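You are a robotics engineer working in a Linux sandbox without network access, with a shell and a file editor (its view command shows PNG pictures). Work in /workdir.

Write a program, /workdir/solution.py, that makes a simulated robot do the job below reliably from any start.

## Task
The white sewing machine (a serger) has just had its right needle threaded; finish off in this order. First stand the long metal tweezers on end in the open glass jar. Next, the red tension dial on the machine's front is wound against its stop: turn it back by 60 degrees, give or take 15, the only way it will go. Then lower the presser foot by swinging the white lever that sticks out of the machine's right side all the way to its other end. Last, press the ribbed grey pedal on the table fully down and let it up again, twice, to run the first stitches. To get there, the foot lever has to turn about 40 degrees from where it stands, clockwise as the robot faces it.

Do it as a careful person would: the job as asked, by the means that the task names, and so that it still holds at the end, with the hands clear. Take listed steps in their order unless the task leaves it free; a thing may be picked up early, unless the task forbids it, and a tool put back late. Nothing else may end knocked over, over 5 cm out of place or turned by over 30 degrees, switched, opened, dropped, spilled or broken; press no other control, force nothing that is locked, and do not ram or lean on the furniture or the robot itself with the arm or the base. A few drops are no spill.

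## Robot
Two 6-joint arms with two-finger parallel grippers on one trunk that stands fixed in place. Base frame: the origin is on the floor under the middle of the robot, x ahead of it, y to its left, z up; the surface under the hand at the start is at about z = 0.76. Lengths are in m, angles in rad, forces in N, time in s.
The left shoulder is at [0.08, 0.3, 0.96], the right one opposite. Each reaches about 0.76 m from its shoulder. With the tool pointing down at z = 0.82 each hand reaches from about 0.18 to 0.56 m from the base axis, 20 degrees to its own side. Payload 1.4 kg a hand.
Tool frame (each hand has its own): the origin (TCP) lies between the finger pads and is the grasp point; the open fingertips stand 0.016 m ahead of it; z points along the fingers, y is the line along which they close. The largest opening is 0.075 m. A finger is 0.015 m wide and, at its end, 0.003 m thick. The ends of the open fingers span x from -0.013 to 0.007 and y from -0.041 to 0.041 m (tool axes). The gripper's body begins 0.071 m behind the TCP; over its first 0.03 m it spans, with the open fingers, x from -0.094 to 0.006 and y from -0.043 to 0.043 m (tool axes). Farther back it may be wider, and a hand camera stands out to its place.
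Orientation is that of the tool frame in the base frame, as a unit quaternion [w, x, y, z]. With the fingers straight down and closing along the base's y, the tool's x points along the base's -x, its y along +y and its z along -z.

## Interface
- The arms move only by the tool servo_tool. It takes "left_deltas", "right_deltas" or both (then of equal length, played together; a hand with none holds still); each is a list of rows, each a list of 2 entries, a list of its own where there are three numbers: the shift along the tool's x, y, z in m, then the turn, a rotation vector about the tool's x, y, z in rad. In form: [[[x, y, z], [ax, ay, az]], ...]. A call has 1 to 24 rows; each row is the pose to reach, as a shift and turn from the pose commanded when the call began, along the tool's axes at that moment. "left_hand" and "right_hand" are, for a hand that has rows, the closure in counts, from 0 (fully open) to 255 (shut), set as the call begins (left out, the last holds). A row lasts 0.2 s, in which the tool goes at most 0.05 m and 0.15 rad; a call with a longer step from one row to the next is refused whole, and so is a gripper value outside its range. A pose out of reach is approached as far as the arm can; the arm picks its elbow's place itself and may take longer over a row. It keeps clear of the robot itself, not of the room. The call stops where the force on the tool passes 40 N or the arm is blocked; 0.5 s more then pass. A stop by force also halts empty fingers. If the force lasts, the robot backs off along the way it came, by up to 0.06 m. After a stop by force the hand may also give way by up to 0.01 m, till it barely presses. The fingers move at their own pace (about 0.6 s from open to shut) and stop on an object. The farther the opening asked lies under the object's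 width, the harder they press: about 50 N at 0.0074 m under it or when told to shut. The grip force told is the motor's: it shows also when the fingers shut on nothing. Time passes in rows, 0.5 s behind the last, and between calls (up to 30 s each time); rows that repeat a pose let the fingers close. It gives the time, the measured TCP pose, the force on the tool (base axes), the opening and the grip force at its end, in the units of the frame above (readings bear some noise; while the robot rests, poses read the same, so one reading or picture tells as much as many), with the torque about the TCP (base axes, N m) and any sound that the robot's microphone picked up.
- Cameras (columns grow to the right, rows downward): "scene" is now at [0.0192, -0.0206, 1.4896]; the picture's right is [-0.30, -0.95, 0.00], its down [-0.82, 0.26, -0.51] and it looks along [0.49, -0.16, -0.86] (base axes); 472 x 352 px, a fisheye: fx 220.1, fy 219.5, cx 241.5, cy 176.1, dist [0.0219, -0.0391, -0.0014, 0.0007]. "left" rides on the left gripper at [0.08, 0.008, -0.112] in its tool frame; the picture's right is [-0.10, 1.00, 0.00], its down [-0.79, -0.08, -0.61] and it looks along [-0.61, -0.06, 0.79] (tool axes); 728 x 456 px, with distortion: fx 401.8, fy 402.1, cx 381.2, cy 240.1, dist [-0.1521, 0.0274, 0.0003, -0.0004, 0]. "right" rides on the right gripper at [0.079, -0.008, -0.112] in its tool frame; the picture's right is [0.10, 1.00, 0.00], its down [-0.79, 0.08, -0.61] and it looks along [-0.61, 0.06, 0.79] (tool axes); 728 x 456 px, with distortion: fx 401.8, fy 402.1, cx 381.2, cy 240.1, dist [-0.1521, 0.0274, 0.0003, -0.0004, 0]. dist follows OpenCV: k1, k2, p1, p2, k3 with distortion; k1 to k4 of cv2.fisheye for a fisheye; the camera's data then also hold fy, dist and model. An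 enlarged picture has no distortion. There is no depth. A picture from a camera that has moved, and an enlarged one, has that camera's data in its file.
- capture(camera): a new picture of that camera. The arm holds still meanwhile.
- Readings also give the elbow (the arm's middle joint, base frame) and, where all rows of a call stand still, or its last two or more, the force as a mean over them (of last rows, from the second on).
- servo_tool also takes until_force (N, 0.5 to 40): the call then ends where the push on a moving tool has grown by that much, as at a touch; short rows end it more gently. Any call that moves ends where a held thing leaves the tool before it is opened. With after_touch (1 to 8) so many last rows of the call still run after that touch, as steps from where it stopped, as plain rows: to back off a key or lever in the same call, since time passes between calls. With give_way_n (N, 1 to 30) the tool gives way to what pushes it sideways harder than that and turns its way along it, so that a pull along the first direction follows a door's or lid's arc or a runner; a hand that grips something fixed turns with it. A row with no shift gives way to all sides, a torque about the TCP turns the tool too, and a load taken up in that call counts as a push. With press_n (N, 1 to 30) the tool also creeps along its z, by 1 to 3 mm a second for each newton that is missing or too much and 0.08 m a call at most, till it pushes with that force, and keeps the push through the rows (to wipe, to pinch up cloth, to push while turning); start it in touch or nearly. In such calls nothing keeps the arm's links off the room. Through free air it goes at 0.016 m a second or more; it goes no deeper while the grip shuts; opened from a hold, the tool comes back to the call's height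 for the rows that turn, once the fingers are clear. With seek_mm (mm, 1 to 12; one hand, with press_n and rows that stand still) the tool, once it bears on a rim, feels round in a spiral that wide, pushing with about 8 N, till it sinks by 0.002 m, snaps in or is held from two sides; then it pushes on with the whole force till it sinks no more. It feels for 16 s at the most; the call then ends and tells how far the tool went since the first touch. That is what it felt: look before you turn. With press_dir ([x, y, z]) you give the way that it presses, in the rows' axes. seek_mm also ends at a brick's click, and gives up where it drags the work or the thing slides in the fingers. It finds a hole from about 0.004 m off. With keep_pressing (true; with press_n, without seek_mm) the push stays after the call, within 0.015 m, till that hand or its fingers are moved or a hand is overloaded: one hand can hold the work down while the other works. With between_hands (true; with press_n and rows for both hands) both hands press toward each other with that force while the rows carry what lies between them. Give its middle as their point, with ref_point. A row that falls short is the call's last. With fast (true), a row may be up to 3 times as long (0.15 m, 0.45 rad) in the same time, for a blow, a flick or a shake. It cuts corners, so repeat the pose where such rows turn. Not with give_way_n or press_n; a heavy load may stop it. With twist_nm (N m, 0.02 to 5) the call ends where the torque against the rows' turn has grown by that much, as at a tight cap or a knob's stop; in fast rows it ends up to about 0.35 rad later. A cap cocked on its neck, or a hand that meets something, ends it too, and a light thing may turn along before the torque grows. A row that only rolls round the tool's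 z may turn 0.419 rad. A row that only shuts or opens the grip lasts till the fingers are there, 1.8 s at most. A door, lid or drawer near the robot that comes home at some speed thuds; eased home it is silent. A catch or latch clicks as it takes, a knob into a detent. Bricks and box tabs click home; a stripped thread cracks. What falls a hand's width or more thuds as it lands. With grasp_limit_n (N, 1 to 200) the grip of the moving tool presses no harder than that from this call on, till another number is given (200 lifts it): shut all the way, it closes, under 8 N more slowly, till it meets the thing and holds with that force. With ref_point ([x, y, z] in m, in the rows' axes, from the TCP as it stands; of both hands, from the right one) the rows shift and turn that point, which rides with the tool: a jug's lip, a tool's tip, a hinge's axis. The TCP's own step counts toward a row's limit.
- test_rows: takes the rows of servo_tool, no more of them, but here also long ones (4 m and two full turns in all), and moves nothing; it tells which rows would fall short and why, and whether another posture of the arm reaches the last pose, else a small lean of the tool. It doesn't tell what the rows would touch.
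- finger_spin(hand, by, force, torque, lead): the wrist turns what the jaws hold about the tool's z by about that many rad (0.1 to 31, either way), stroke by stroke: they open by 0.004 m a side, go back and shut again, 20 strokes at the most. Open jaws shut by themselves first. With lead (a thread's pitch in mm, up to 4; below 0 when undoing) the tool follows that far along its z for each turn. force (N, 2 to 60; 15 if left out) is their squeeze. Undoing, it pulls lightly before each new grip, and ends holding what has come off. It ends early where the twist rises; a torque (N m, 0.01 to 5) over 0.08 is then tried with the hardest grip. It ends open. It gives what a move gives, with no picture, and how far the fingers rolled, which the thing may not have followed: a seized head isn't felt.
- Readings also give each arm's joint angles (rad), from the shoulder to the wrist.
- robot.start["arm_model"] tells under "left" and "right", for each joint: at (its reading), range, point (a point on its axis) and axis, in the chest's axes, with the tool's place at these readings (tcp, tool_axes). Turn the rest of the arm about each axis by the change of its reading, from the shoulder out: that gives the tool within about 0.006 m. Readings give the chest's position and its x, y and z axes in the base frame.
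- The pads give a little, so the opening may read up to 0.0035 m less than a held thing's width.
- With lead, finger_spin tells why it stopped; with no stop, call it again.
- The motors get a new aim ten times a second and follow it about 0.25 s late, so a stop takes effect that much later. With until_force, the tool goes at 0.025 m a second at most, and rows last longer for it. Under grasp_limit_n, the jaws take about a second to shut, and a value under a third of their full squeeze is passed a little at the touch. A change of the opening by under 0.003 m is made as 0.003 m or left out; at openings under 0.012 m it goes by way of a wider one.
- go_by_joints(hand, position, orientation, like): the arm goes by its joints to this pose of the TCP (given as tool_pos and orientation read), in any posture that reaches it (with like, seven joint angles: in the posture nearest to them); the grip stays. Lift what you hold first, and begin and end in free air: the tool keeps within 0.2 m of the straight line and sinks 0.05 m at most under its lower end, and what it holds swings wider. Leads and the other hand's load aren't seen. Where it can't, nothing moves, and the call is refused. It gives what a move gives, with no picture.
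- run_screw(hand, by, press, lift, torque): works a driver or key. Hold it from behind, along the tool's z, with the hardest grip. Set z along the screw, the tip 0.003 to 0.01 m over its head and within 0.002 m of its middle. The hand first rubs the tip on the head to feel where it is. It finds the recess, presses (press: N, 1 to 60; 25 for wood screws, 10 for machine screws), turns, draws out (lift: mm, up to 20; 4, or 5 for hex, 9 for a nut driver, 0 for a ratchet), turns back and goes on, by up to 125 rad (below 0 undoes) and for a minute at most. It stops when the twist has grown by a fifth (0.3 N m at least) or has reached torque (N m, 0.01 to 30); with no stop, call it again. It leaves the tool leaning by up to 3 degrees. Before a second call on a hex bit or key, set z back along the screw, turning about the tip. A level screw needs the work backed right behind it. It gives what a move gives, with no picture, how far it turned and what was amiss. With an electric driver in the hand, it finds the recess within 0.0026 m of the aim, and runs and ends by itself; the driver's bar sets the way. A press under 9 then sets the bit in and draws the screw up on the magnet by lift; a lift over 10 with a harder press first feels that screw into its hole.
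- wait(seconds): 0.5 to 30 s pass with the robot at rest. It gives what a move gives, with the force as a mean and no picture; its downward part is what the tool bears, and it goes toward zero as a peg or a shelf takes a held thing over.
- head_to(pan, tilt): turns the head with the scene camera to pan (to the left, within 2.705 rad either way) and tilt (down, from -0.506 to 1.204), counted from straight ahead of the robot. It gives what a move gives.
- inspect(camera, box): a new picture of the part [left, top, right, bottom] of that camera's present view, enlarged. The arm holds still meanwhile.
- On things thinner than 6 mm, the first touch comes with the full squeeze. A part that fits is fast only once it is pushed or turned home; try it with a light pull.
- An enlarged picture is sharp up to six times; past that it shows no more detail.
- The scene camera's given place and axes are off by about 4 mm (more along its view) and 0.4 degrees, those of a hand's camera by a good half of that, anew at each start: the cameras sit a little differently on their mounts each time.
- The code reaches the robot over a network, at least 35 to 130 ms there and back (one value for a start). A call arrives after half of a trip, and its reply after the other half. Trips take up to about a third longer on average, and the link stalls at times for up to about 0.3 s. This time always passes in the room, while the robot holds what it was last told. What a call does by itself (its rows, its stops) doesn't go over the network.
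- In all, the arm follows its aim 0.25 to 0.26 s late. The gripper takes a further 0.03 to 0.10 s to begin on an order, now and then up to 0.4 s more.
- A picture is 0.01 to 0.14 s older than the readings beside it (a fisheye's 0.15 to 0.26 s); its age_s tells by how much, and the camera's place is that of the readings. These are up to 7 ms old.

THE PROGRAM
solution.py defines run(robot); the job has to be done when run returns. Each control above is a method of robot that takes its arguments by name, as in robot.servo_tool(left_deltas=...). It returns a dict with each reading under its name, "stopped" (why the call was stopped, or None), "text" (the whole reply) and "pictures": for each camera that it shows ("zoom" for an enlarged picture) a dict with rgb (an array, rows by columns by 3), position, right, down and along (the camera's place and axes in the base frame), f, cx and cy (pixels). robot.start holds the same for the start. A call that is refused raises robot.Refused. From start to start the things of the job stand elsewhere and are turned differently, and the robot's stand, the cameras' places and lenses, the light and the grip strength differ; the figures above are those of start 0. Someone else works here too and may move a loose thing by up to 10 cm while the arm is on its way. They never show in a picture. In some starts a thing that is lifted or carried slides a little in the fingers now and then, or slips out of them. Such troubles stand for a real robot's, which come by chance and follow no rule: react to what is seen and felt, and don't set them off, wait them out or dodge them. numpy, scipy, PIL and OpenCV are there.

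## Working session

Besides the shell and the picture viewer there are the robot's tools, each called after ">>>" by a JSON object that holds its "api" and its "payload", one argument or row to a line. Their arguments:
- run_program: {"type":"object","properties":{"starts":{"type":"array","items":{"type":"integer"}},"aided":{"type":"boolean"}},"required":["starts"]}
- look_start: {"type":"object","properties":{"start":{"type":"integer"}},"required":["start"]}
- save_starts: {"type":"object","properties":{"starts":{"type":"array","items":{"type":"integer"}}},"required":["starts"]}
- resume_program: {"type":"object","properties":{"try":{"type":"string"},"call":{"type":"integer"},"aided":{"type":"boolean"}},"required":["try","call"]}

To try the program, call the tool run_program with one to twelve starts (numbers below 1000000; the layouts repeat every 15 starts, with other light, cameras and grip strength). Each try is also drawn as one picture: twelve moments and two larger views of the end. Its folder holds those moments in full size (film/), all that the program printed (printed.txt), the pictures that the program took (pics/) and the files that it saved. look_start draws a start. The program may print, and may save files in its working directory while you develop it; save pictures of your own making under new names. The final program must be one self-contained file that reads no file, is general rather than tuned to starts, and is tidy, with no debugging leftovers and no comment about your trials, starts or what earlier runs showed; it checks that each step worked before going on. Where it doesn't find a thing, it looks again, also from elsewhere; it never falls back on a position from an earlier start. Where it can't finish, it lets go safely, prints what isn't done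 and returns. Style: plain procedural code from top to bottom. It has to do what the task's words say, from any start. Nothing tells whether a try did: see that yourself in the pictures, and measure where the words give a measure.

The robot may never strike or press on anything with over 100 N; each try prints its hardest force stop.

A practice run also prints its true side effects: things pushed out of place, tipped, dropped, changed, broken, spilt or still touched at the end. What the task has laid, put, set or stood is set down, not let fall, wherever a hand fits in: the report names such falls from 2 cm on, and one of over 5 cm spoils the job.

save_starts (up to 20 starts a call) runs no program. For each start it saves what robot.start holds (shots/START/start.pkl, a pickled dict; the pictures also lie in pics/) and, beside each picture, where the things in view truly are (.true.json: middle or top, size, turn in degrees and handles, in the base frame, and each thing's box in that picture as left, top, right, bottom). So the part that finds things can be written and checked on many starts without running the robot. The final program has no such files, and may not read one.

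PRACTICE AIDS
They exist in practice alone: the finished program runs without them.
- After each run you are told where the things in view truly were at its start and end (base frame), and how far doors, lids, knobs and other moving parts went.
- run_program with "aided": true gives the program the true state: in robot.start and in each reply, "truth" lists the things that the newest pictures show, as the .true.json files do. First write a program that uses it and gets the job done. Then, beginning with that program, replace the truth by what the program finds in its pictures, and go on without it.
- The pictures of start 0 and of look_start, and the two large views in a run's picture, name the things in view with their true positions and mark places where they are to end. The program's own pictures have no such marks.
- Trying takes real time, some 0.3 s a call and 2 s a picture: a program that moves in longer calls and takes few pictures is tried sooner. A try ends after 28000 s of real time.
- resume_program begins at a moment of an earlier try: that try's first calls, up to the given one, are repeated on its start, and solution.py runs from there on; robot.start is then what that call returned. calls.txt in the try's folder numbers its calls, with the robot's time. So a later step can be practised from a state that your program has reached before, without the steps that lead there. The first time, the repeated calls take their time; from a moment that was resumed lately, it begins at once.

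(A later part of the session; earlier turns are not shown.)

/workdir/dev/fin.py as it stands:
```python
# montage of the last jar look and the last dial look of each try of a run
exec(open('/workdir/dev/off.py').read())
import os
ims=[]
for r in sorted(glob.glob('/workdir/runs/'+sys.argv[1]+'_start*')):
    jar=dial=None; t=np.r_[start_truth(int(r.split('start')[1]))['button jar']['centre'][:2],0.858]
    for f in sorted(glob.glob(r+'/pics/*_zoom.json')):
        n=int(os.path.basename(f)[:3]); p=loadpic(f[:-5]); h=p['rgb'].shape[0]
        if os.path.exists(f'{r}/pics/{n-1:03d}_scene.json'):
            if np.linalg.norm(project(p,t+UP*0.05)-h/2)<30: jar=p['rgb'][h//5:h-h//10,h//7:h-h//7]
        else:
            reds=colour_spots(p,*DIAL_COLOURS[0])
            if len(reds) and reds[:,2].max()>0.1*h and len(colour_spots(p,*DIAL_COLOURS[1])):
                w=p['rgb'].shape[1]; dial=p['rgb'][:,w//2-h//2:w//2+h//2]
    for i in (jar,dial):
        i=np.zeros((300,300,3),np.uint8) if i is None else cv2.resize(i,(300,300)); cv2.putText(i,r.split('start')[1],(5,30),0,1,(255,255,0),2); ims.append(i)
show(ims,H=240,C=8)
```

>>> {"api": "run_program", "payload": {
  "starts": [87,88,89,90,91,92,93,94,95,96,97,98]
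}}

```text
start 87: the program ran to its end; ended at 432 s after 343 calls; force stops 0; side effects: none; picture: runs/035_start87/film.png
truly, at the start (base frame, m): button jar middle [0.349, -0.081, 0.809], turned -129.0 degrees; foot lever middle [0.712, -0.258, 0.951], turned to 36.0 degrees (shut -8.0, open 36.0); pedal middle [0.492, -0.35, 0.797], turned to -0.0 degrees (shut 0.0, open 12.0); foot control middle [0.492, -0.35, 0.769], turned -90.0 degrees; woven swatch middle [0.49, 0.269, 0.761], its own corners [[0.424, 0.309, 0.761], [0.43, 0.224, 0.761], [0.555, 0.23, 0.761], [0.549, 0.314, 0.761]], 100% lying open; woven swatch middle [0.495, 0.384, 0.761], its own corners [[0.436, 0.433, 0.761], [0.429, 0.349, 0.761], [0.553, 0.335, 0.761], [0.56, 0.419, 0.761]], 100% lying open; front cover middle [0.567, -0.18, 0.786], turned to 90.0 degrees (shut 0.0, open 90.0); jersey swatch middle [0.49, 0.494, 0.76], its own corners [[0.425, 0.535, 0.76], [0.429, 0.45, 0.76], [0.554, 0.454, 0.76], [0.55, 0.538, 0.76]], 100% lying open; serger plug middle [0.485, -0.535, 0.801], turned -90.0 degrees; lint brush middle [0.621, 0.369, 0.765], turned -85.0 degrees; pin dish middle [0.645, 0.222, 0.771], turned -90.0 degrees; threading lever middle [0.646, -0.15, 0.823], turned to -0.0 degrees (shut 0.0, open 80.0); needle pack middle [0.685, 0.3, 0.763], turned -96.0 degrees; fabric offcut middle [0.495, 0.572, 0.761], its own corners [[0.447, 0.582, 0.761], [0.451, 0.558, 0.761], [0.543, 0.563, 0.761], [0.538, 0.588, 0.761]], 100% lying open; needle pack middle [0.689, 0.355, 0.763], turned -89.0 degrees; serger cord middle [0.694, -0.41, 0.792]
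truly, at the end (base frame, m): button jar middle [0.349, -0.081, 0.809], turned -129.0 degrees; red tension dial middle [0.641, -0.122, 1.026], turned to -2.7 degrees (shut -60.0, open 60.0); foot lever middle [0.712, -0.271, 0.928], turned to -8.0 degrees (shut -8.0, open 36.0); pedal middle [0.492, -0.35, 0.797], turned to -0.0 degrees (shut 0.0, open 12.0)
truly, parts that move: foot lever turns from -8 (shut) to 36 (open) degrees: 36 at the start, -8 to 36 on the way, -8 at the end; pedal turns from 0 (shut) to 12 (open) degrees: -0 at the start, -0 to 12 on the way, -0 at the end; front cover turns from 0 (shut) to 90 (open) degrees: 90 at the start, 90 to 90 on the way, 90 at the end; threading lever turns from 0 (shut) to 80 (open) degrees: -0 at the start, -0 to -0 on the way, -0 at the end; differential feed dial turns from -60 (shut) to 60 (open) degrees: 0 at the start, 0 to 0 on the way, -0 at the end; looper fine-tuning knob turns from -90 (shut) to 50 (open) degrees: -0 at the start, -0 to -0 on the way, -0 at the end; feed dog slides from -3 (shut) to 3 (open) mm: 0 at the start, 0 to 0 on the way, 0 at the end; needle bar slides from 0 (shut) to 25 (open) mm: 0 at the start, 0 to 0 on the way, 0 at the end

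start 88: the program ran to its end; ended at 337 s after 280 calls; force stops 0; side effects: none; picture: runs/035_start88/film.png
truly, at the start (base frame, m): tweezers middle [0.42, 0.02, 0.764], turned 45.0 degrees; button jar middle [0.245, 0.196, 0.809], turned 107.0 degrees; pedal middle [0.525, 0.171, 0.797], turned to -0.0 degrees (shut 0.0, open 12.0); front cover middle [0.458, 0.344, 0.786], turned to 90.0 degrees (shut 0.0, open 90.0); threading lever middle [0.492, 0.421, 0.823], turned to -0.0 degrees (shut 0.0, open 80.0); looper fine-tuning knob middle [0.519, 0.469, 0.878], turned to -0.0 degrees (shut -90.0, open 50.0); foot control middle [0.525, 0.171, 0.769], turned -45.0 degrees; stitch length dial middle [0.604, 0.409, 0.89], turned to 0.0 degrees (shut -60.0, open 60.0); serger middle [0.564, 0.49, 1.005], turned -45.0 degrees; foot control cord middle [0.676, 0.339, 0.788]; tweezer leg middle [0.419, 0.01, 0.764], turned to -0.0 degrees (shut 0.0, open 5.0); serger cord middle [0.71, 0.272, 0.792]; serger plug middle [0.651, 0.035, 0.801], turned -45.0 degrees; cherry board top [0.754, 0.205, 0.782], turned -45.0 degrees; thread cone middle [0.806, 0.2, 0.84], turned 25.0 degrees; thread cone middle [0.795, 0.463, 0.849], turned 75.0 degrees
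truly, at the end (base frame, m): button jar middle [0.245, 0.196, 0.809], turned 107.0 degrees; foot lever middle [0.624, 0.383, 0.928], turned to -8.0 degrees (shut -8.0, open 36.0); pedal middle [0.525, 0.171, 0.797], turned to -0.0 degrees (shut 0.0, open 12.0)
truly, parts that move: pedal turns from 0 (shut) to 12 (open) degrees: -0 at the start, -0 to 12 on the way, -0 at the end; front cover turns from 0 (shut) to 90 (open) degrees: 90 at the start, 90 to 90 on the way, 90 at the end; threading lever turns from 0 (shut) to 80 (open) degrees: -0 at the start, -0 to -0 on the way, -0 at the end; looper fine-tuning knob turns from -90 (shut) to 50 (open) degrees: -0 at the start, -0 to -0 on the way, -0 at the end; stitch length dial turns from -60 (shut) to 60 (open) degrees: 0 at the start, 0 to 0 on the way, 0 at the end; tweezer leg turns from 0 (shut) to 5 (open) degrees: -0 at the start, -0 to 4.6 on the way, -0 at the end; foot lever turns from -8 (shut) to 36 (open) degrees: 36 at the start, -8 to 36 on the way, -8 at the end; red tension dial turns from -60 (shut) to 60 (open) degrees: -60 at the start, -60 to -0.3 on the way, -0.3 at the end

start 89: the program ran to its end; ended at 344 s after 295 calls; force stops 0; side effects: none; picture: runs/035_start89/film.png
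truly, at the start (base frame, m): tweezers middle [0.421, -0.192, 0.764], turned 69.0 degrees; button jar middle [0.282, -0.102, 0.809], turned -73.0 degrees; foot lever middle [0.762, -0.208, 0.951], turned to 36.0 degrees (shut -8.0, open 36.0); pedal middle [0.542, -0.3, 0.797], turned to -0.0 degrees (shut 0.0, open 12.0); tweezer leg middle [0.424, -0.201, 0.764], turned to -0.0 degrees (shut 0.0, open 5.0); foot control middle [0.542, -0.3, 0.769], turned -90.0 degrees; woven swatch middle [0.54, 0.319, 0.761], its own corners [[0.474, 0.359, 0.761], [0.48, 0.274, 0.761], [0.605, 0.28, 0.761], [0.599, 0.364, 0.761]], 100% lying open; woven swatch middle [0.545, 0.434, 0.761], its own corners [[0.486, 0.483, 0.761], [0.479, 0.399, 0.761], [0.603, 0.385, 0.761], [0.61, 0.469, 0.761]], 100% lying open; serger plug middle [0.535, -0.485, 0.801], turned -90.0 degrees; front cover middle [0.617, -0.13, 0.786], turned to 90.0 degrees (shut 0.0, open 90.0); jersey swatch middle [0.54, 0.544, 0.76], its own corners [[0.475, 0.585, 0.76], [0.479, 0.5, 0.76], [0.604, 0.504, 0.76], [0.6, 0.588, 0.76]], 100% lying open; pin dish middle [0.695, 0.272, 0.771], turned -90.0 degrees; lint brush middle [0.671, 0.419, 0.765], turned -85.0 degrees; looper air button middle [0.714, -0.135, 0.86], slid to -0.0 (shut 0.0, open 0.002); needle pack middle [0.735, 0.35, 0.763], turned -96.0 degrees; serger cord middle [0.744, -0.36, 0.792]
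truly, at the end (base frame, m): button jar middle [0.282, -0.102, 0.809], turned -73.0 degrees; foot lever middle [0.762, -0.221, 0.928], turned to -8.0 degrees (shut -8.0, open 36.0); pedal middle [0.542, -0.3, 0.797], turned to -0.0 degrees (shut 0.0, open 12.0)
truly, parts that move: foot lever turns from -8 (shut) to 36 (open) degrees: 36 at the start, -8 to 36 on the way, -8 at the end; pedal turns from 0 (shut) to 12 (open) degrees: -0 at the start, -0 to 12 on the way, -0 at the end; tweezer leg turns from 0 (shut) to 5 (open) degrees: -0 at the start, -0 to 4.6 on the way, -0 at the end; front cover turns from 0 (shut) to 90 (open) degrees: 90 at the start, 90 to 90 on the way, 90 at the end; looper air button slides from 0 (shut) to 2 (open) mm: -0 at the start, -0 to -0 on the way, -0 at the end; threading lever turns from 0 (shut) to 80 (open) degrees: -0 at the start, -0 to -0 on the way, -0 at the end; looper fine-tuning knob turns from -90 (shut) to 50 (open) degrees: -0 at the start, -0 to -0 on the way, 0 at the end; red tension dial turns from -60 (shut) to 60 (open) degrees: -60 at the start, -60 to -1.6 on the way, -1.6 at the end

start 90: the program ran to its end; ended at 373 s after 293 calls; force stops 0; side effects: none; picture: runs/035_start90/film.png
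truly, at the start (base frame, m): button jar middle [0.255, 0.153, 0.809], turned -68.0 degrees; foot lever middle [0.662, -0.158, 0.951], turned to 36.0 degrees (shut -8.0, open 36.0); pedal middle [0.442, -0.25, 0.797], turned to -0.0 degrees (shut 0.0, open 12.0); foot control middle [0.442, -0.25, 0.769], turned -90.0 degrees; woven swatch middle [0.44, 0.369, 0.761], its own corners [[0.374, 0.409, 0.761], [0.38, 0.324, 0.761], [0.505, 0.33, 0.761], [0.499, 0.414, 0.761]], 100% lying open; serger plug middle [0.435, -0.435, 0.801], turned -90.0 degrees; woven swatch middle [0.445, 0.484, 0.761], its own corners [[0.386, 0.533, 0.761], [0.379, 0.449, 0.761], [0.503, 0.435, 0.761], [0.51, 0.519, 0.761]], 100% lying open; pin dish middle [0.595, 0.322, 0.771], turned -90.0 degrees; tweezer leg middle [0.297, -0.114, 0.764], turned to -0.0 degrees (shut 0.0, open 5.0); serger cord middle [0.644, -0.31, 0.792]; front cover middle [0.517, -0.08, 0.786], turned to 90.0 degrees (shut 0.0, open 90.0); lint brush middle [0.571, 0.469, 0.765], turned -85.0 degrees; needle pack middle [0.635, 0.4, 0.763], turned -96.0 degrees; foot control cord middle [0.667, -0.238, 0.788]; looper air button middle [0.614, -0.085, 0.86], slid to -0.0 (shut 0.0, open 0.002); button pin middle [0.692, 0.213, 0.804], turned -103.0 degrees
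truly, at the end (base frame, m): button jar middle [0.255, 0.153, 0.809], turned -68.0 degrees; foot lever middle [0.662, -0.171, 0.928], turned to -8.0 degrees (shut -8.0, open 36.0); pedal middle [0.442, -0.25, 0.797], turned to -0.0 degrees (shut 0.0, open 12.0)
truly, parts that move: foot lever turns from -8 (shut) to 36 (open) degrees: 36 at the start, -8 to 36 on the way, -8 at the end; pedal turns from 0 (shut) to 12 (open) degrees: -0 at the start, -0 to 12 on the way, -0 at the end; tweezer leg turns from 0 (shut) to 5 (open) degrees: -0 at the start, -0 to 4.6 on the way, -0 at the end; front cover turns from 0 (shut) to 90 (open) degrees: 90 at the start, 90 to 90 on the way, 90 at the end; looper air button slides from 0 (shut) to 2 (open) mm: -0 at the start, -0 to -0 on the way, -0 at the end; stitch length dial turns from -60 (shut) to 60 (open) degrees: 0 at the start, 0 to 0 on the way, 0 at the end; threading lever turns from 0 (shut) to 80 (open) degrees: -0 at the start, -0 to -0 on the way, -0 at the end; looper fine-tuning knob turns from -90 (shut) to 50 (open) degrees: -0 at the start, -0 to -0 on the way, 0 at the end

start 91: the program ran to its end; ended at 325 s after 268 calls; force stops 0; side effects: none; picture: runs/035_start91/film.png
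truly, at the start (base frame, m): button jar middle [0.263, -0.118, 0.809], turned 39.0 degrees; pedal middle [0.442, -0.35, 0.797], turned to -0.0 degrees (shut 0.0, open 12.0); foot control middle [0.442, -0.35, 0.769], turned -90.0 degrees; woven swatch middle [0.44, 0.269, 0.761], its own corners [[0.374, 0.309, 0.761], [0.38, 0.224, 0.761], [0.505, 0.23, 0.761], [0.499, 0.314, 0.761]], 100% lying open; woven swatch middle [0.445, 0.384, 0.761], its own corners [[0.386, 0.433, 0.761], [0.379, 0.349, 0.761], [0.503, 0.335, 0.761], [0.51, 0.419, 0.761]], 100% lying open; tweezer leg middle [0.267, -0.303, 0.764], turned to -0.0 degrees (shut 0.0, open 5.0); front cover middle [0.517, -0.18, 0.786], turned to 90.0 degrees (shut 0.0, open 90.0); lint brush middle [0.571, 0.369, 0.765], turned -85.0 degrees; jersey swatch middle [0.44, 0.494, 0.76], its own corners [[0.375, 0.535, 0.76], [0.379, 0.45, 0.76], [0.504, 0.454, 0.76], [0.5, 0.538, 0.76]], 100% lying open; pin dish middle [0.595, 0.222, 0.771], turned -90.0 degrees; serger plug middle [0.435, -0.535, 0.801], turned -90.0 degrees; needle pack middle [0.635, 0.3, 0.763], turned -96.0 degrees; tailors chalk middle [0.553, 0.485, 0.763], turned -90.0 degrees; needle pack middle [0.639, 0.355, 0.763], turned -89.0 degrees; differential feed dial middle [0.666, -0.239, 0.815], turned to 0.0 degrees (shut -60.0, open 60.0); serger cord middle [0.644, -0.41, 0.792]
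truly, at the end (base frame, m): button jar middle [0.263, -0.118, 0.809], turned 39.0 degrees; foot lever middle [0.662, -0.271, 0.928], turned to -8.0 degrees (shut -8.0, open 36.0); pedal middle [0.442, -0.35, 0.797], turned to -0.0 degrees (shut 0.0, open 12.0)
truly, parts that move: pedal turns from 0 (shut) to 12 (open) degrees: -0 at the start, -0 to 12 on the way, -0 at the end; tweezer leg turns from 0 (shut) to 5 (open) degrees: -0 at the start, -0 to 4.6 on the way, -0 at the end; front cover turns from 0 (shut) to 90 (open) degrees: 90 at the start, 90 to 90 on the way, 90 at the end; differential feed dial turns from -60 (shut) to 60 (open) degrees: 0 at the start, 0 to 0 on the way, 0 at the end; looper fine-tuning knob turns from -90 (shut) to 50 (open) degrees: -0 at the start, -0 to -0 on the way, 0 at the end; feed dog slides from -3 (shut) to 3 (open) mm: 0 at the start, 0 to 0 on the way, 0 at the end; needle bar slides from 0 (shut) to 25 (open) mm: 0 at the start, 0 to 0 on the way, 0 at the end; presser foot slides from -1 (shut) to 5 (open) mm: 5 at the start, 4.9 to 5 on the way, 4.9 at the end

start 92: the program ran to its end; ended at 355 s after 294 calls; force stops 0; side effects: none; picture: runs/035_start92/film.png
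truly, at the start (base frame, m): button jar middle [0.256, -0.054, 0.809], turned -169.0 degrees; foot lever middle [0.762, -0.258, 0.951], turned to 36.0 degrees (shut -8.0, open 36.0); pedal middle [0.542, -0.35, 0.797], turned to -0.0 degrees (shut 0.0, open 12.0); woven swatch middle [0.54, 0.269, 0.761], its own corners [[0.474, 0.309, 0.761], [0.48, 0.224, 0.761], [0.605, 0.23, 0.761], [0.599, 0.314, 0.761]], 100% lying open; foot control middle [0.542, -0.35, 0.769], turned -90.0 degrees; woven swatch middle [0.545, 0.384, 0.761], its own corners [[0.486, 0.433, 0.761], [0.479, 0.349, 0.761], [0.603, 0.335, 0.761], [0.61, 0.419, 0.761]], 100% lying open; front cover middle [0.617, -0.18, 0.786], turned to 90.0 degrees (shut 0.0, open 90.0); jersey swatch middle [0.54, 0.494, 0.76], its own corners [[0.475, 0.535, 0.76], [0.479, 0.45, 0.76], [0.604, 0.454, 0.76], [0.6, 0.538, 0.76]], 100% lying open; serger plug middle [0.535, -0.535, 0.801], turned -90.0 degrees; lint brush middle [0.671, 0.369, 0.765], turned -85.0 degrees; pin dish middle [0.695, 0.222, 0.771], turned -90.0 degrees; fabric offcut middle [0.545, 0.572, 0.761], its own corners [[0.497, 0.582, 0.761], [0.501, 0.558, 0.761], [0.593, 0.563, 0.761], [0.588, 0.588, 0.761]], 100% lying open; looper air button middle [0.714, -0.185, 0.86], slid to -0.0 (shut 0.0, open 0.002); threading lever middle [0.696, -0.15, 0.823], turned to -0.0 degrees (shut 0.0, open 80.0); needle pack middle [0.735, 0.3, 0.763], turned -96.0 degrees; fabric offcut middle [0.544, 0.611, 0.761], its own corners [[0.5, 0.633, 0.761], [0.498, 0.609, 0.761], [0.588, 0.591, 0.761], [0.59, 0.615, 0.761]], 100% lying open
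truly, at the end (base frame, m): tweezers middle [0.256, -0.05, 0.831], turned -98.0 degrees; button jar middle [0.256, -0.054, 0.809], turned -169.0 degrees; foot lever middle [0.762, -0.271, 0.928], turned to -8.0 degrees (shut -8.0, open 36.0); pedal middle [0.542, -0.35, 0.797], turned to -0.0 degrees (shut 0.0, open 12.0)
truly, parts that move: foot lever turns from -8 (shut) to 36 (open) degrees: 36 at the start, -8 to 36 on the way, -8 at the end; pedal turns from 0 (shut) to 12 (open) degrees: -0 at the start, -0 to 12 on the way, -0 at the end; front cover turns from 0 (shut) to 90 (open) degrees: 90 at the start, 90 to 90 on the way, 90 at the end; looper air button slides from 0 (shut) to 2 (open) mm: -0 at the start, -0 to -0 on the way, -0 at the end; threading lever turns from 0 (shut) to 80 (open) degrees: -0 at the start, -0 to -0 on the way, -0 at the end; feed dog slides from -3 (shut) to 3 (open) mm: 0 at the start, 0 to 0 on the way, 0 at the end; presser foot slides from -1 (shut) to 5 (open) mm: 5 at the start, 4.9 to 5 on the way, 4.9 at the end; red tension dial turns from -60 (shut) to 60 (open) degrees: -60 at the start, -60 to -1.6 on the way, -1.6 at the end

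start 93: the program ran to its end; ended at 332 s after 283 calls; force stops 0; side effects: none; picture: runs/035_start93/film.png
truly, at the start (base frame, m): button jar middle [0.283, 0.026, 0.809], turned 112.0 degrees; foot lever middle [0.712, -0.158, 0.951], turned to 36.0 degrees (shut -8.0, open 36.0); pedal middle [0.492, -0.25, 0.797], turned to -0.0 degrees (shut 0.0, open 12.0); foot control middle [0.492, -0.25, 0.769], turned -90.0 degrees; woven swatch middle [0.49, 0.369, 0.761], its own corners [[0.424, 0.409, 0.761], [0.43, 0.324, 0.761], [0.555, 0.33, 0.761], [0.549, 0.414, 0.761]], 100% lying open; serger plug middle [0.485, -0.435, 0.801], turned -90.0 degrees; woven swatch middle [0.495, 0.484, 0.761], its own corners [[0.436, 0.533, 0.761], [0.429, 0.449, 0.761], [0.553, 0.435, 0.761], [0.56, 0.519, 0.761]], 100% lying open; pin dish middle [0.645, 0.322, 0.771], turned -90.0 degrees; front cover middle [0.567, -0.08, 0.786], turned to 90.0 degrees (shut 0.0, open 90.0); lint brush middle [0.621, 0.469, 0.765], turned -85.0 degrees; serger cord middle [0.694, -0.31, 0.792]; needle pack middle [0.685, 0.4, 0.763], turned -96.0 degrees; jersey swatch middle [0.49, 0.594, 0.76], its own corners [[0.425, 0.635, 0.76], [0.429, 0.55, 0.76], [0.554, 0.554, 0.76], [0.55, 0.638, 0.76]], 100% lying open; foot control cord middle [0.717, -0.238, 0.788]; looper air button middle [0.664, -0.085, 0.86], slid to -0.0 (shut 0.0, open 0.002); needle pack middle [0.689, 0.455, 0.763], turned -89.0 degrees
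truly, at the end (base frame, m): button jar middle [0.283, 0.026, 0.809], turned 112.0 degrees; foot lever middle [0.712, -0.171, 0.928], turned to -8.0 degrees (shut -8.0, open 36.0); pedal middle [0.492, -0.25, 0.797], turned to -0.0 degrees (shut 0.0, open 12.0)
truly, parts that move: foot lever turns from -8 (shut) to 36 (open) degrees: 36 at the start, -8 to 36 on the way, -8 at the end; pedal turns from 0 (shut) to 12 (open) degrees: -0 at the start, -0 to 12 on the way, -0 at the end; front cover turns from 0 (shut) to 90 (open) degrees: 90 at the start, 90 to 90 on the way, 90 at the end; looper air button slides from 0 (shut) to 2 (open) mm: -0 at the start, -0 to -0 on the way, -0 at the end; threading lever turns from 0 (shut) to 80 (open) degrees: -0 at the start, -0 to -0 on the way, -0 at the end; looper fine-tuning knob turns from -90 (shut) to 50 (open) degrees: -0 at the start, -0 to -0 on the way, 0 at the end; red tension dial turns from -60 (shut) to 60 (open) degrees: -60 at the start, -60 to -1 on the way, -1 at the end; green tension dial turns from -60 (shut) to 60 (open) degrees: -0 at the start, -0 to -0 on the way, 0 at the end

start 94: the program ran to its end; ended at 402 s after 325 calls; force stops 0; side effects: none; picture: runs/035_start94/film.png
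truly, at the start (base frame, m): button jar middle [0.267, -0.251, 0.809], turned -171.0 degrees; foot lever middle [0.357, -0.651, 0.951], turned to 36.0 degrees (shut -8.0, open 36.0); pedal middle [0.136, -0.56, 0.797], turned to -0.0 degrees (shut 0.0, open 12.0); feed dog middle [0.484, -0.463, 0.869], slid to 0.0 (shut -0.003, open 0.003); needle bar middle [0.483, -0.466, 0.927], slid to 0.0 (shut 0.0, open 0.025); presser foot middle [0.497, -0.477, 0.892], slid to 0.005 (shut -0.001, open 0.005); front cover middle [0.309, -0.493, 0.786], turned to 90.0 degrees (shut 0.0, open 90.0); white thread tail middle [0.543, -0.486, 0.872]; serger middle [0.455, -0.599, 1.005], turned -135.0 degrees; woven swatch middle [0.572, -0.121, 0.761], its own corners [[0.554, -0.046, 0.761], [0.498, -0.11, 0.761], [0.59, -0.194, 0.761], [0.645, -0.13, 0.761]], 100% lying open; pin dish middle [0.648, -0.264, 0.771], turned -135.0 degrees; pin cushion middle [0.658, -0.423, 0.783], turned -135.0 degrees; needle pack middle [0.732, -0.237, 0.763], turned -141.0 degrees; woven swatch middle [0.656, -0.043, 0.761], its own corners [[0.65, 0.034, 0.761], [0.585, -0.021, 0.761], [0.663, -0.119, 0.761], [0.728, -0.064, 0.761]], 100% lying open; laminated threading chart middle [0.726, -0.502, 0.896], turned -135.0 degrees; foot control middle [0.136, -0.56, 0.769], turned -135.0 degrees
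truly, at the end (base frame, m): button jar middle [0.267, -0.251, 0.809], turned -171.0 degrees; foot lever middle [0.348, -0.66, 0.928], turned to -8.0 degrees (shut -8.0, open 36.0); pedal middle [0.136, -0.56, 0.797], turned to -0.0 degrees (shut 0.0, open 12.0)
truly, parts that move: foot lever turns from -8 (shut) to 36 (open) degrees: 36 at the start, -8 to 36 on the way, -8 at the end; pedal turns from 0 (shut) to 12 (open) degrees: -0 at the start, -0 to 12 on the way, -0 at the end; feed dog slides from -3 (shut) to 3 (open) mm: 0 at the start, 0 to 0 on the way, 0 at the end; needle bar slides from 0 (shut) to 25 (open) mm: 0 at the start, 0 to 0 on the way, 0 at the end; presser foot slides from -1 (shut) to 5 (open) mm: 5 at the start, 4.6 to 5 on the way, 4.6 at the end; front cover turns from 0 (shut) to 90 (open) degrees: 90 at the start, 90 to 90 on the way, 90 at the end; red tension dial turns from -60 (shut) to 60 (open) degrees: -60 at the start, -60 to -1.7 on the way, -1.7 at the end; blue tension dial turns from -60 (shut) to 60 (open) degrees: -0 at the start, -0 to -0 on the way, 0 at the end

start 95: the program ran to its end; ended at 381 s after 308 calls; force stops 0; side effects: none; picture: runs/035_start95/film.png
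truly, at the start (base frame, m): tweezers middle [0.224, -0.035, 0.764], turned 115.0 degrees; button jar middle [0.315, 0.172, 0.809], turned -115.0 degrees; foot lever middle [0.58, 0.357, 0.951], turned to 36.0 degrees (shut -8.0, open 36.0); pedal middle [0.489, 0.136, 0.797], turned to -0.0 degrees (shut 0.0, open 12.0); front cover middle [0.422, 0.309, 0.786], turned to 90.0 degrees (shut 0.0, open 90.0); feed dog middle [0.392, 0.484, 0.869], slid to 0.0 (shut -0.003, open 0.003); needle bar middle [0.395, 0.483, 0.927], slid to 0.0 (shut 0.0, open 0.025); presser foot middle [0.406, 0.497, 0.892], slid to 0.005 (shut -0.001, open 0.005); tweezer leg middle [0.233, -0.039, 0.764], turned to -0.0 degrees (shut 0.0, open 5.0); serger middle [0.529, 0.455, 1.005], turned -45.0 degrees; white thread tail middle [0.415, 0.543, 0.872]; foot control middle [0.49, 0.136, 0.769], turned -45.0 degrees; foot control cord middle [0.64, 0.304, 0.788]; pin dish middle [0.193, 0.648, 0.771], turned -45.0 degrees; serger cord middle [0.675, 0.236, 0.792]; woven swatch middle [0.05, 0.572, 0.761], its own corners [[-0.025, 0.554, 0.761], [0.039, 0.498, 0.761], [0.124, 0.59, 0.761], [0.06, 0.645, 0.761]], 100% lying open
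truly, at the end (base frame, m): button jar middle [0.315, 0.172, 0.809], turned -115.0 degrees; foot lever middle [0.589, 0.348, 0.928], turned to -8.0 degrees (shut -8.0, open 36.0); pedal middle [0.489, 0.136, 0.797], turned to -0.0 degrees (shut 0.0, open 12.0)
truly, parts that move: foot lever turns from -8 (shut) to 36 (open) degrees: 36 at the start, -8 to 36 on the way, -8 at the end; pedal turns from 0 (shut) to 12 (open) degrees: -0 at the start, -0 to 12 on the way, -0 at the end; front cover turns from 0 (shut) to 90 (open) degrees: 90 at the start, 90 to 90 on the way, 90 at the end; feed dog slides from -3 (shut) to 3 (open) mm: 0 at the start, 0 to 0 on the way, 0 at the end; needle bar slides from 0 (shut) to 25 (open) mm: 0 at the start, 0 to 0 on the way, 0 at the end; presser foot slides from -1 (shut) to 5 (open) mm: 5 at the start, 4.9 to 5 on the way, 4.9 at the end; tweezer leg turns from 0 (shut) to 5 (open) degrees: -0 at the start, -0 to 4.6 on the way, -0 at the end; red tension dial turns from -60 (shut) to 60 (open) degrees: -60 at the start, -60 to 0 on the way, 0 at the end

start 96: the program ran to its end; ended at 336 s after 287 calls; force stops 0; side effects: none; picture: runs/035_start96/film.png
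truly, at the start (base frame, m): tweezers middle [0.348, -0.201, 0.764], turned 37.0 degrees; button jar middle [0.311, 0.059, 0.809], turned 40.0 degrees; foot lever middle [0.762, -0.258, 0.951], turned to 36.0 degrees (shut -8.0, open 36.0); pedal middle [0.542, -0.35, 0.797], turned to -0.0 degrees (shut 0.0, open 12.0); tweezer leg middle [0.345, -0.21, 0.764], turned to -0.0 degrees (shut 0.0, open 5.0); woven swatch middle [0.54, 0.269, 0.761], its own corners [[0.474, 0.309, 0.761], [0.48, 0.224, 0.761], [0.605, 0.23, 0.761], [0.599, 0.314, 0.761]], 100% lying open; foot control middle [0.542, -0.35, 0.769], turned -90.0 degrees; woven swatch middle [0.545, 0.384, 0.761], its own corners [[0.486, 0.433, 0.761], [0.479, 0.349, 0.761], [0.603, 0.335, 0.761], [0.61, 0.419, 0.761]], 100% lying open; front cover middle [0.617, -0.18, 0.786], turned to 90.0 degrees (shut 0.0, open 90.0); jersey swatch middle [0.54, 0.494, 0.76], its own corners [[0.475, 0.535, 0.76], [0.479, 0.45, 0.76], [0.604, 0.454, 0.76], [0.6, 0.538, 0.76]], 100% lying open; serger plug middle [0.535, -0.535, 0.801], turned -90.0 degrees; lint brush middle [0.671, 0.369, 0.765], turned -85.0 degrees; pin dish middle [0.695, 0.222, 0.771], turned -90.0 degrees; fabric offcut middle [0.545, 0.572, 0.761], its own corners [[0.497, 0.582, 0.761], [0.501, 0.558, 0.761], [0.593, 0.563, 0.761], [0.588, 0.588, 0.761]], 100% lying open; threading lever middle [0.696, -0.15, 0.823], turned to -0.0 degrees (shut 0.0, open 80.0); needle pack middle [0.735, 0.3, 0.763], turned -96.0 degrees
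truly, at the end (base frame, m): button jar middle [0.311, 0.059, 0.809], turned 40.0 degrees; foot lever middle [0.762, -0.271, 0.928], turned to -8.0 degrees (shut -8.0, open 36.0); pedal middle [0.542, -0.35, 0.797], turned to -0.0 degrees (shut 0.0, open 12.0)
truly, parts that move: foot lever turns from -8 (shut) to 36 (open) degrees: 36 at the start, -8 to 36 on the way, -8 at the end; pedal turns from 0 (shut) to 12 (open) degrees: -0 at the start, -0 to 12 on the way, -0 at the end; tweezer leg turns from 0 (shut) to 5 (open) degrees: -0 at the start, -0 to 4.6 on the way, -0 at the end; front cover turns from 0 (shut) to 90 (open) degrees: 90 at the start, 90 to 90 on the way, 90 at the end; threading lever turns from 0 (shut) to 80 (open) degrees: -0 at the start, -0 to -0 on the way, -0 at the end; differential feed dial turns from -60 (shut) to 60 (open) degrees: 0 at the start, 0 to 0 on the way, -0 at the end; looper fine-tuning knob turns from -90 (shut) to 50 (open) degrees: -0 at the start, -0 to -0 on the way, -0 at the end; feed dog slides from -3 (shut) to 3 (open) mm: 0 at the start, 0 to 0 on the way, 0 at the end

start 97: the program ran to its end; ended at 347 s after 298 calls; force stops 0; side effects: none; picture: runs/035_start97/film.png
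truly, at the start (base frame, m): tweezers middle [0.269, -0.26, 0.764], turned 133.0 degrees; button jar middle [0.245, -0.032, 0.809], turned 2.0 degrees; foot lever middle [0.662, -0.208, 0.951], turned to 36.0 degrees (shut -8.0, open 36.0); pedal middle [0.442, -0.3, 0.797], turned to -0.0 degrees (shut 0.0, open 12.0); foot control middle [0.442, -0.3, 0.769], turned -90.0 degrees; woven swatch middle [0.44, 0.319, 0.761], its own corners [[0.374, 0.359, 0.761], [0.38, 0.274, 0.761], [0.505, 0.28, 0.761], [0.499, 0.364, 0.761]], 100% lying open; tweezer leg middle [0.278, -0.262, 0.764], turned to -0.0 degrees (shut 0.0, open 5.0); woven swatch middle [0.445, 0.434, 0.761], its own corners [[0.386, 0.483, 0.761], [0.379, 0.399, 0.761], [0.503, 0.385, 0.761], [0.51, 0.469, 0.761]], 100% lying open; serger plug middle [0.435, -0.485, 0.801], turned -90.0 degrees; pin dish middle [0.595, 0.272, 0.771], turned -90.0 degrees; front cover middle [0.517, -0.13, 0.786], turned to 90.0 degrees (shut 0.0, open 90.0); lint brush middle [0.571, 0.419, 0.765], turned -85.0 degrees; needle pack middle [0.635, 0.35, 0.763], turned -96.0 degrees; serger cord middle [0.644, -0.36, 0.792]; looper air button middle [0.614, -0.135, 0.86], slid to -0.0 (shut 0.0, open 0.002); jersey swatch middle [0.44, 0.544, 0.76], its own corners [[0.375, 0.585, 0.76], [0.379, 0.5, 0.76], [0.504, 0.504, 0.76], [0.5, 0.588, 0.76]], 100% lying open
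truly, at the end (base frame, m): button jar middle [0.245, -0.032, 0.809], turned 2.0 degrees; foot lever middle [0.662, -0.221, 0.928], turned to -8.0 degrees (shut -8.0, open 36.0); pedal middle [0.442, -0.3, 0.797], turned to -0.0 degrees (shut 0.0, open 12.0)
truly, parts that move: foot lever turns from -8 (shut) to 36 (open) degrees: 36 at the start, -8 to 36 on the way, -8 at the end; pedal turns from 0 (shut) to 12 (open) degrees: -0 at the start, -0 to 12 on the way, -0 at the end; tweezer leg turns from 0 (shut) to 5 (open) degrees: -0 at the start, -0 to 4.6 on the way, -0 at the end; front cover turns from 0 (shut) to 90 (open) degrees: 90 at the start, 90 to 90 on the way, 90 at the end; looper air button slides from 0 (shut) to 2 (open) mm: -0 at the start, -0 to -0 on the way, -0 at the end; threading lever turns from 0 (shut) to 80 (open) degrees: -0 at the start, -0 to -0 on the way, -0 at the end; looper fine-tuning knob turns from -90 (shut) to 50 (open) degrees: -0 at the start, -0 to -0 on the way, -0 at the end; red tension dial turns from -60 (shut) to 60 (open) degrees: -60 at the start, -60 to -0.9 on the way, -0.9 at the end

start 98: the program ran to its end; ended at 327 s after 266 calls; force stops 0; side effects: none; picture: runs/035_start98/film.png
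truly, at the start (base frame, m): button jar middle [0.35, -0.09, 0.809], turned 61.0 degrees; foot lever middle [0.662, -0.158, 0.951], turned to 36.0 degrees (shut -8.0, open 36.0); pedal middle [0.442, -0.25, 0.797], turned to -0.0 degrees (shut 0.0, open 12.0); foot control middle [0.442, -0.25, 0.769], turned -90.0 degrees; woven swatch middle [0.44, 0.369, 0.761], its own corners [[0.374, 0.409, 0.761], [0.38, 0.324, 0.761], [0.505, 0.33, 0.761], [0.499, 0.414, 0.761]], 100% lying open; serger plug middle [0.435, -0.435, 0.801], turned -90.0 degrees; woven swatch middle [0.445, 0.484, 0.761], its own corners [[0.386, 0.533, 0.761], [0.379, 0.449, 0.761], [0.503, 0.435, 0.761], [0.51, 0.519, 0.761]], 100% lying open; pin dish middle [0.595, 0.322, 0.771], turned -90.0 degrees; serger cord middle [0.644, -0.31, 0.792]; front cover middle [0.517, -0.08, 0.786], turned to 90.0 degrees (shut 0.0, open 90.0); lint brush middle [0.571, 0.469, 0.765], turned -85.0 degrees; foot control cord middle [0.667, -0.238, 0.788]; thread cone middle [0.662, -0.429, 0.84], turned -20.0 degrees; looper air button middle [0.614, -0.085, 0.86], slid to -0.0 (shut 0.0, open 0.002); stitch length dial middle [0.666, -0.137, 0.89], turned to 0.0 degrees (shut -60.0, open 60.0); feed dog middle [0.62, 0.065, 0.869], slid to 0.0 (shut -0.003, open 0.003)
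truly, at the end (base frame, m): button jar middle [0.35, -0.09, 0.809], turned 61.0 degrees; foot lever middle [0.662, -0.171, 0.928], turned to -8.0 degrees (shut -8.0, open 36.0); pedal middle [0.442, -0.25, 0.797], turned to -0.0 degrees (shut 0.0, open 12.0)
truly, parts that move: foot lever turns from -8 (shut) to 36 (open) degrees: 36 at the start, -8 to 36 on the way, -8 at the end; pedal turns from 0 (shut) to 12 (open) degrees: -0 at the start, -0 to 12 on the way, -0 at the end; front cover turns from 0 (shut) to 90 (open) degrees: 90 at the start, 90 to 90 on the way, 90 at the end; looper air button slides from 0 (shut) to 2 (open) mm: -0 at the start, -0 to -0 on the way, -0 at the end; stitch length dial turns from -60 (shut) to 60 (open) degrees: 0 at the start, 0 to 0 on the way, 0 at the end; feed dog slides from -3 (shut) to 3 (open) mm: 0 at the start, 0 to 0 on the way, 0 at the end; threading lever turns from 0 (shut) to 80 (open) degrees: -0 at the start, -0 to -0 on the way, -0 at the end; looper fine-tuning knob turns from -90 (shut) to 50 (open) degrees: -0 at the start, -0 to -0 on the way, 0 at the end
```

```bash
cd /workdir; python3 dev/fin.py 035; cat runs/035_start*/printed.txt | sort | uniq -c
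```

```text
(no output)
```

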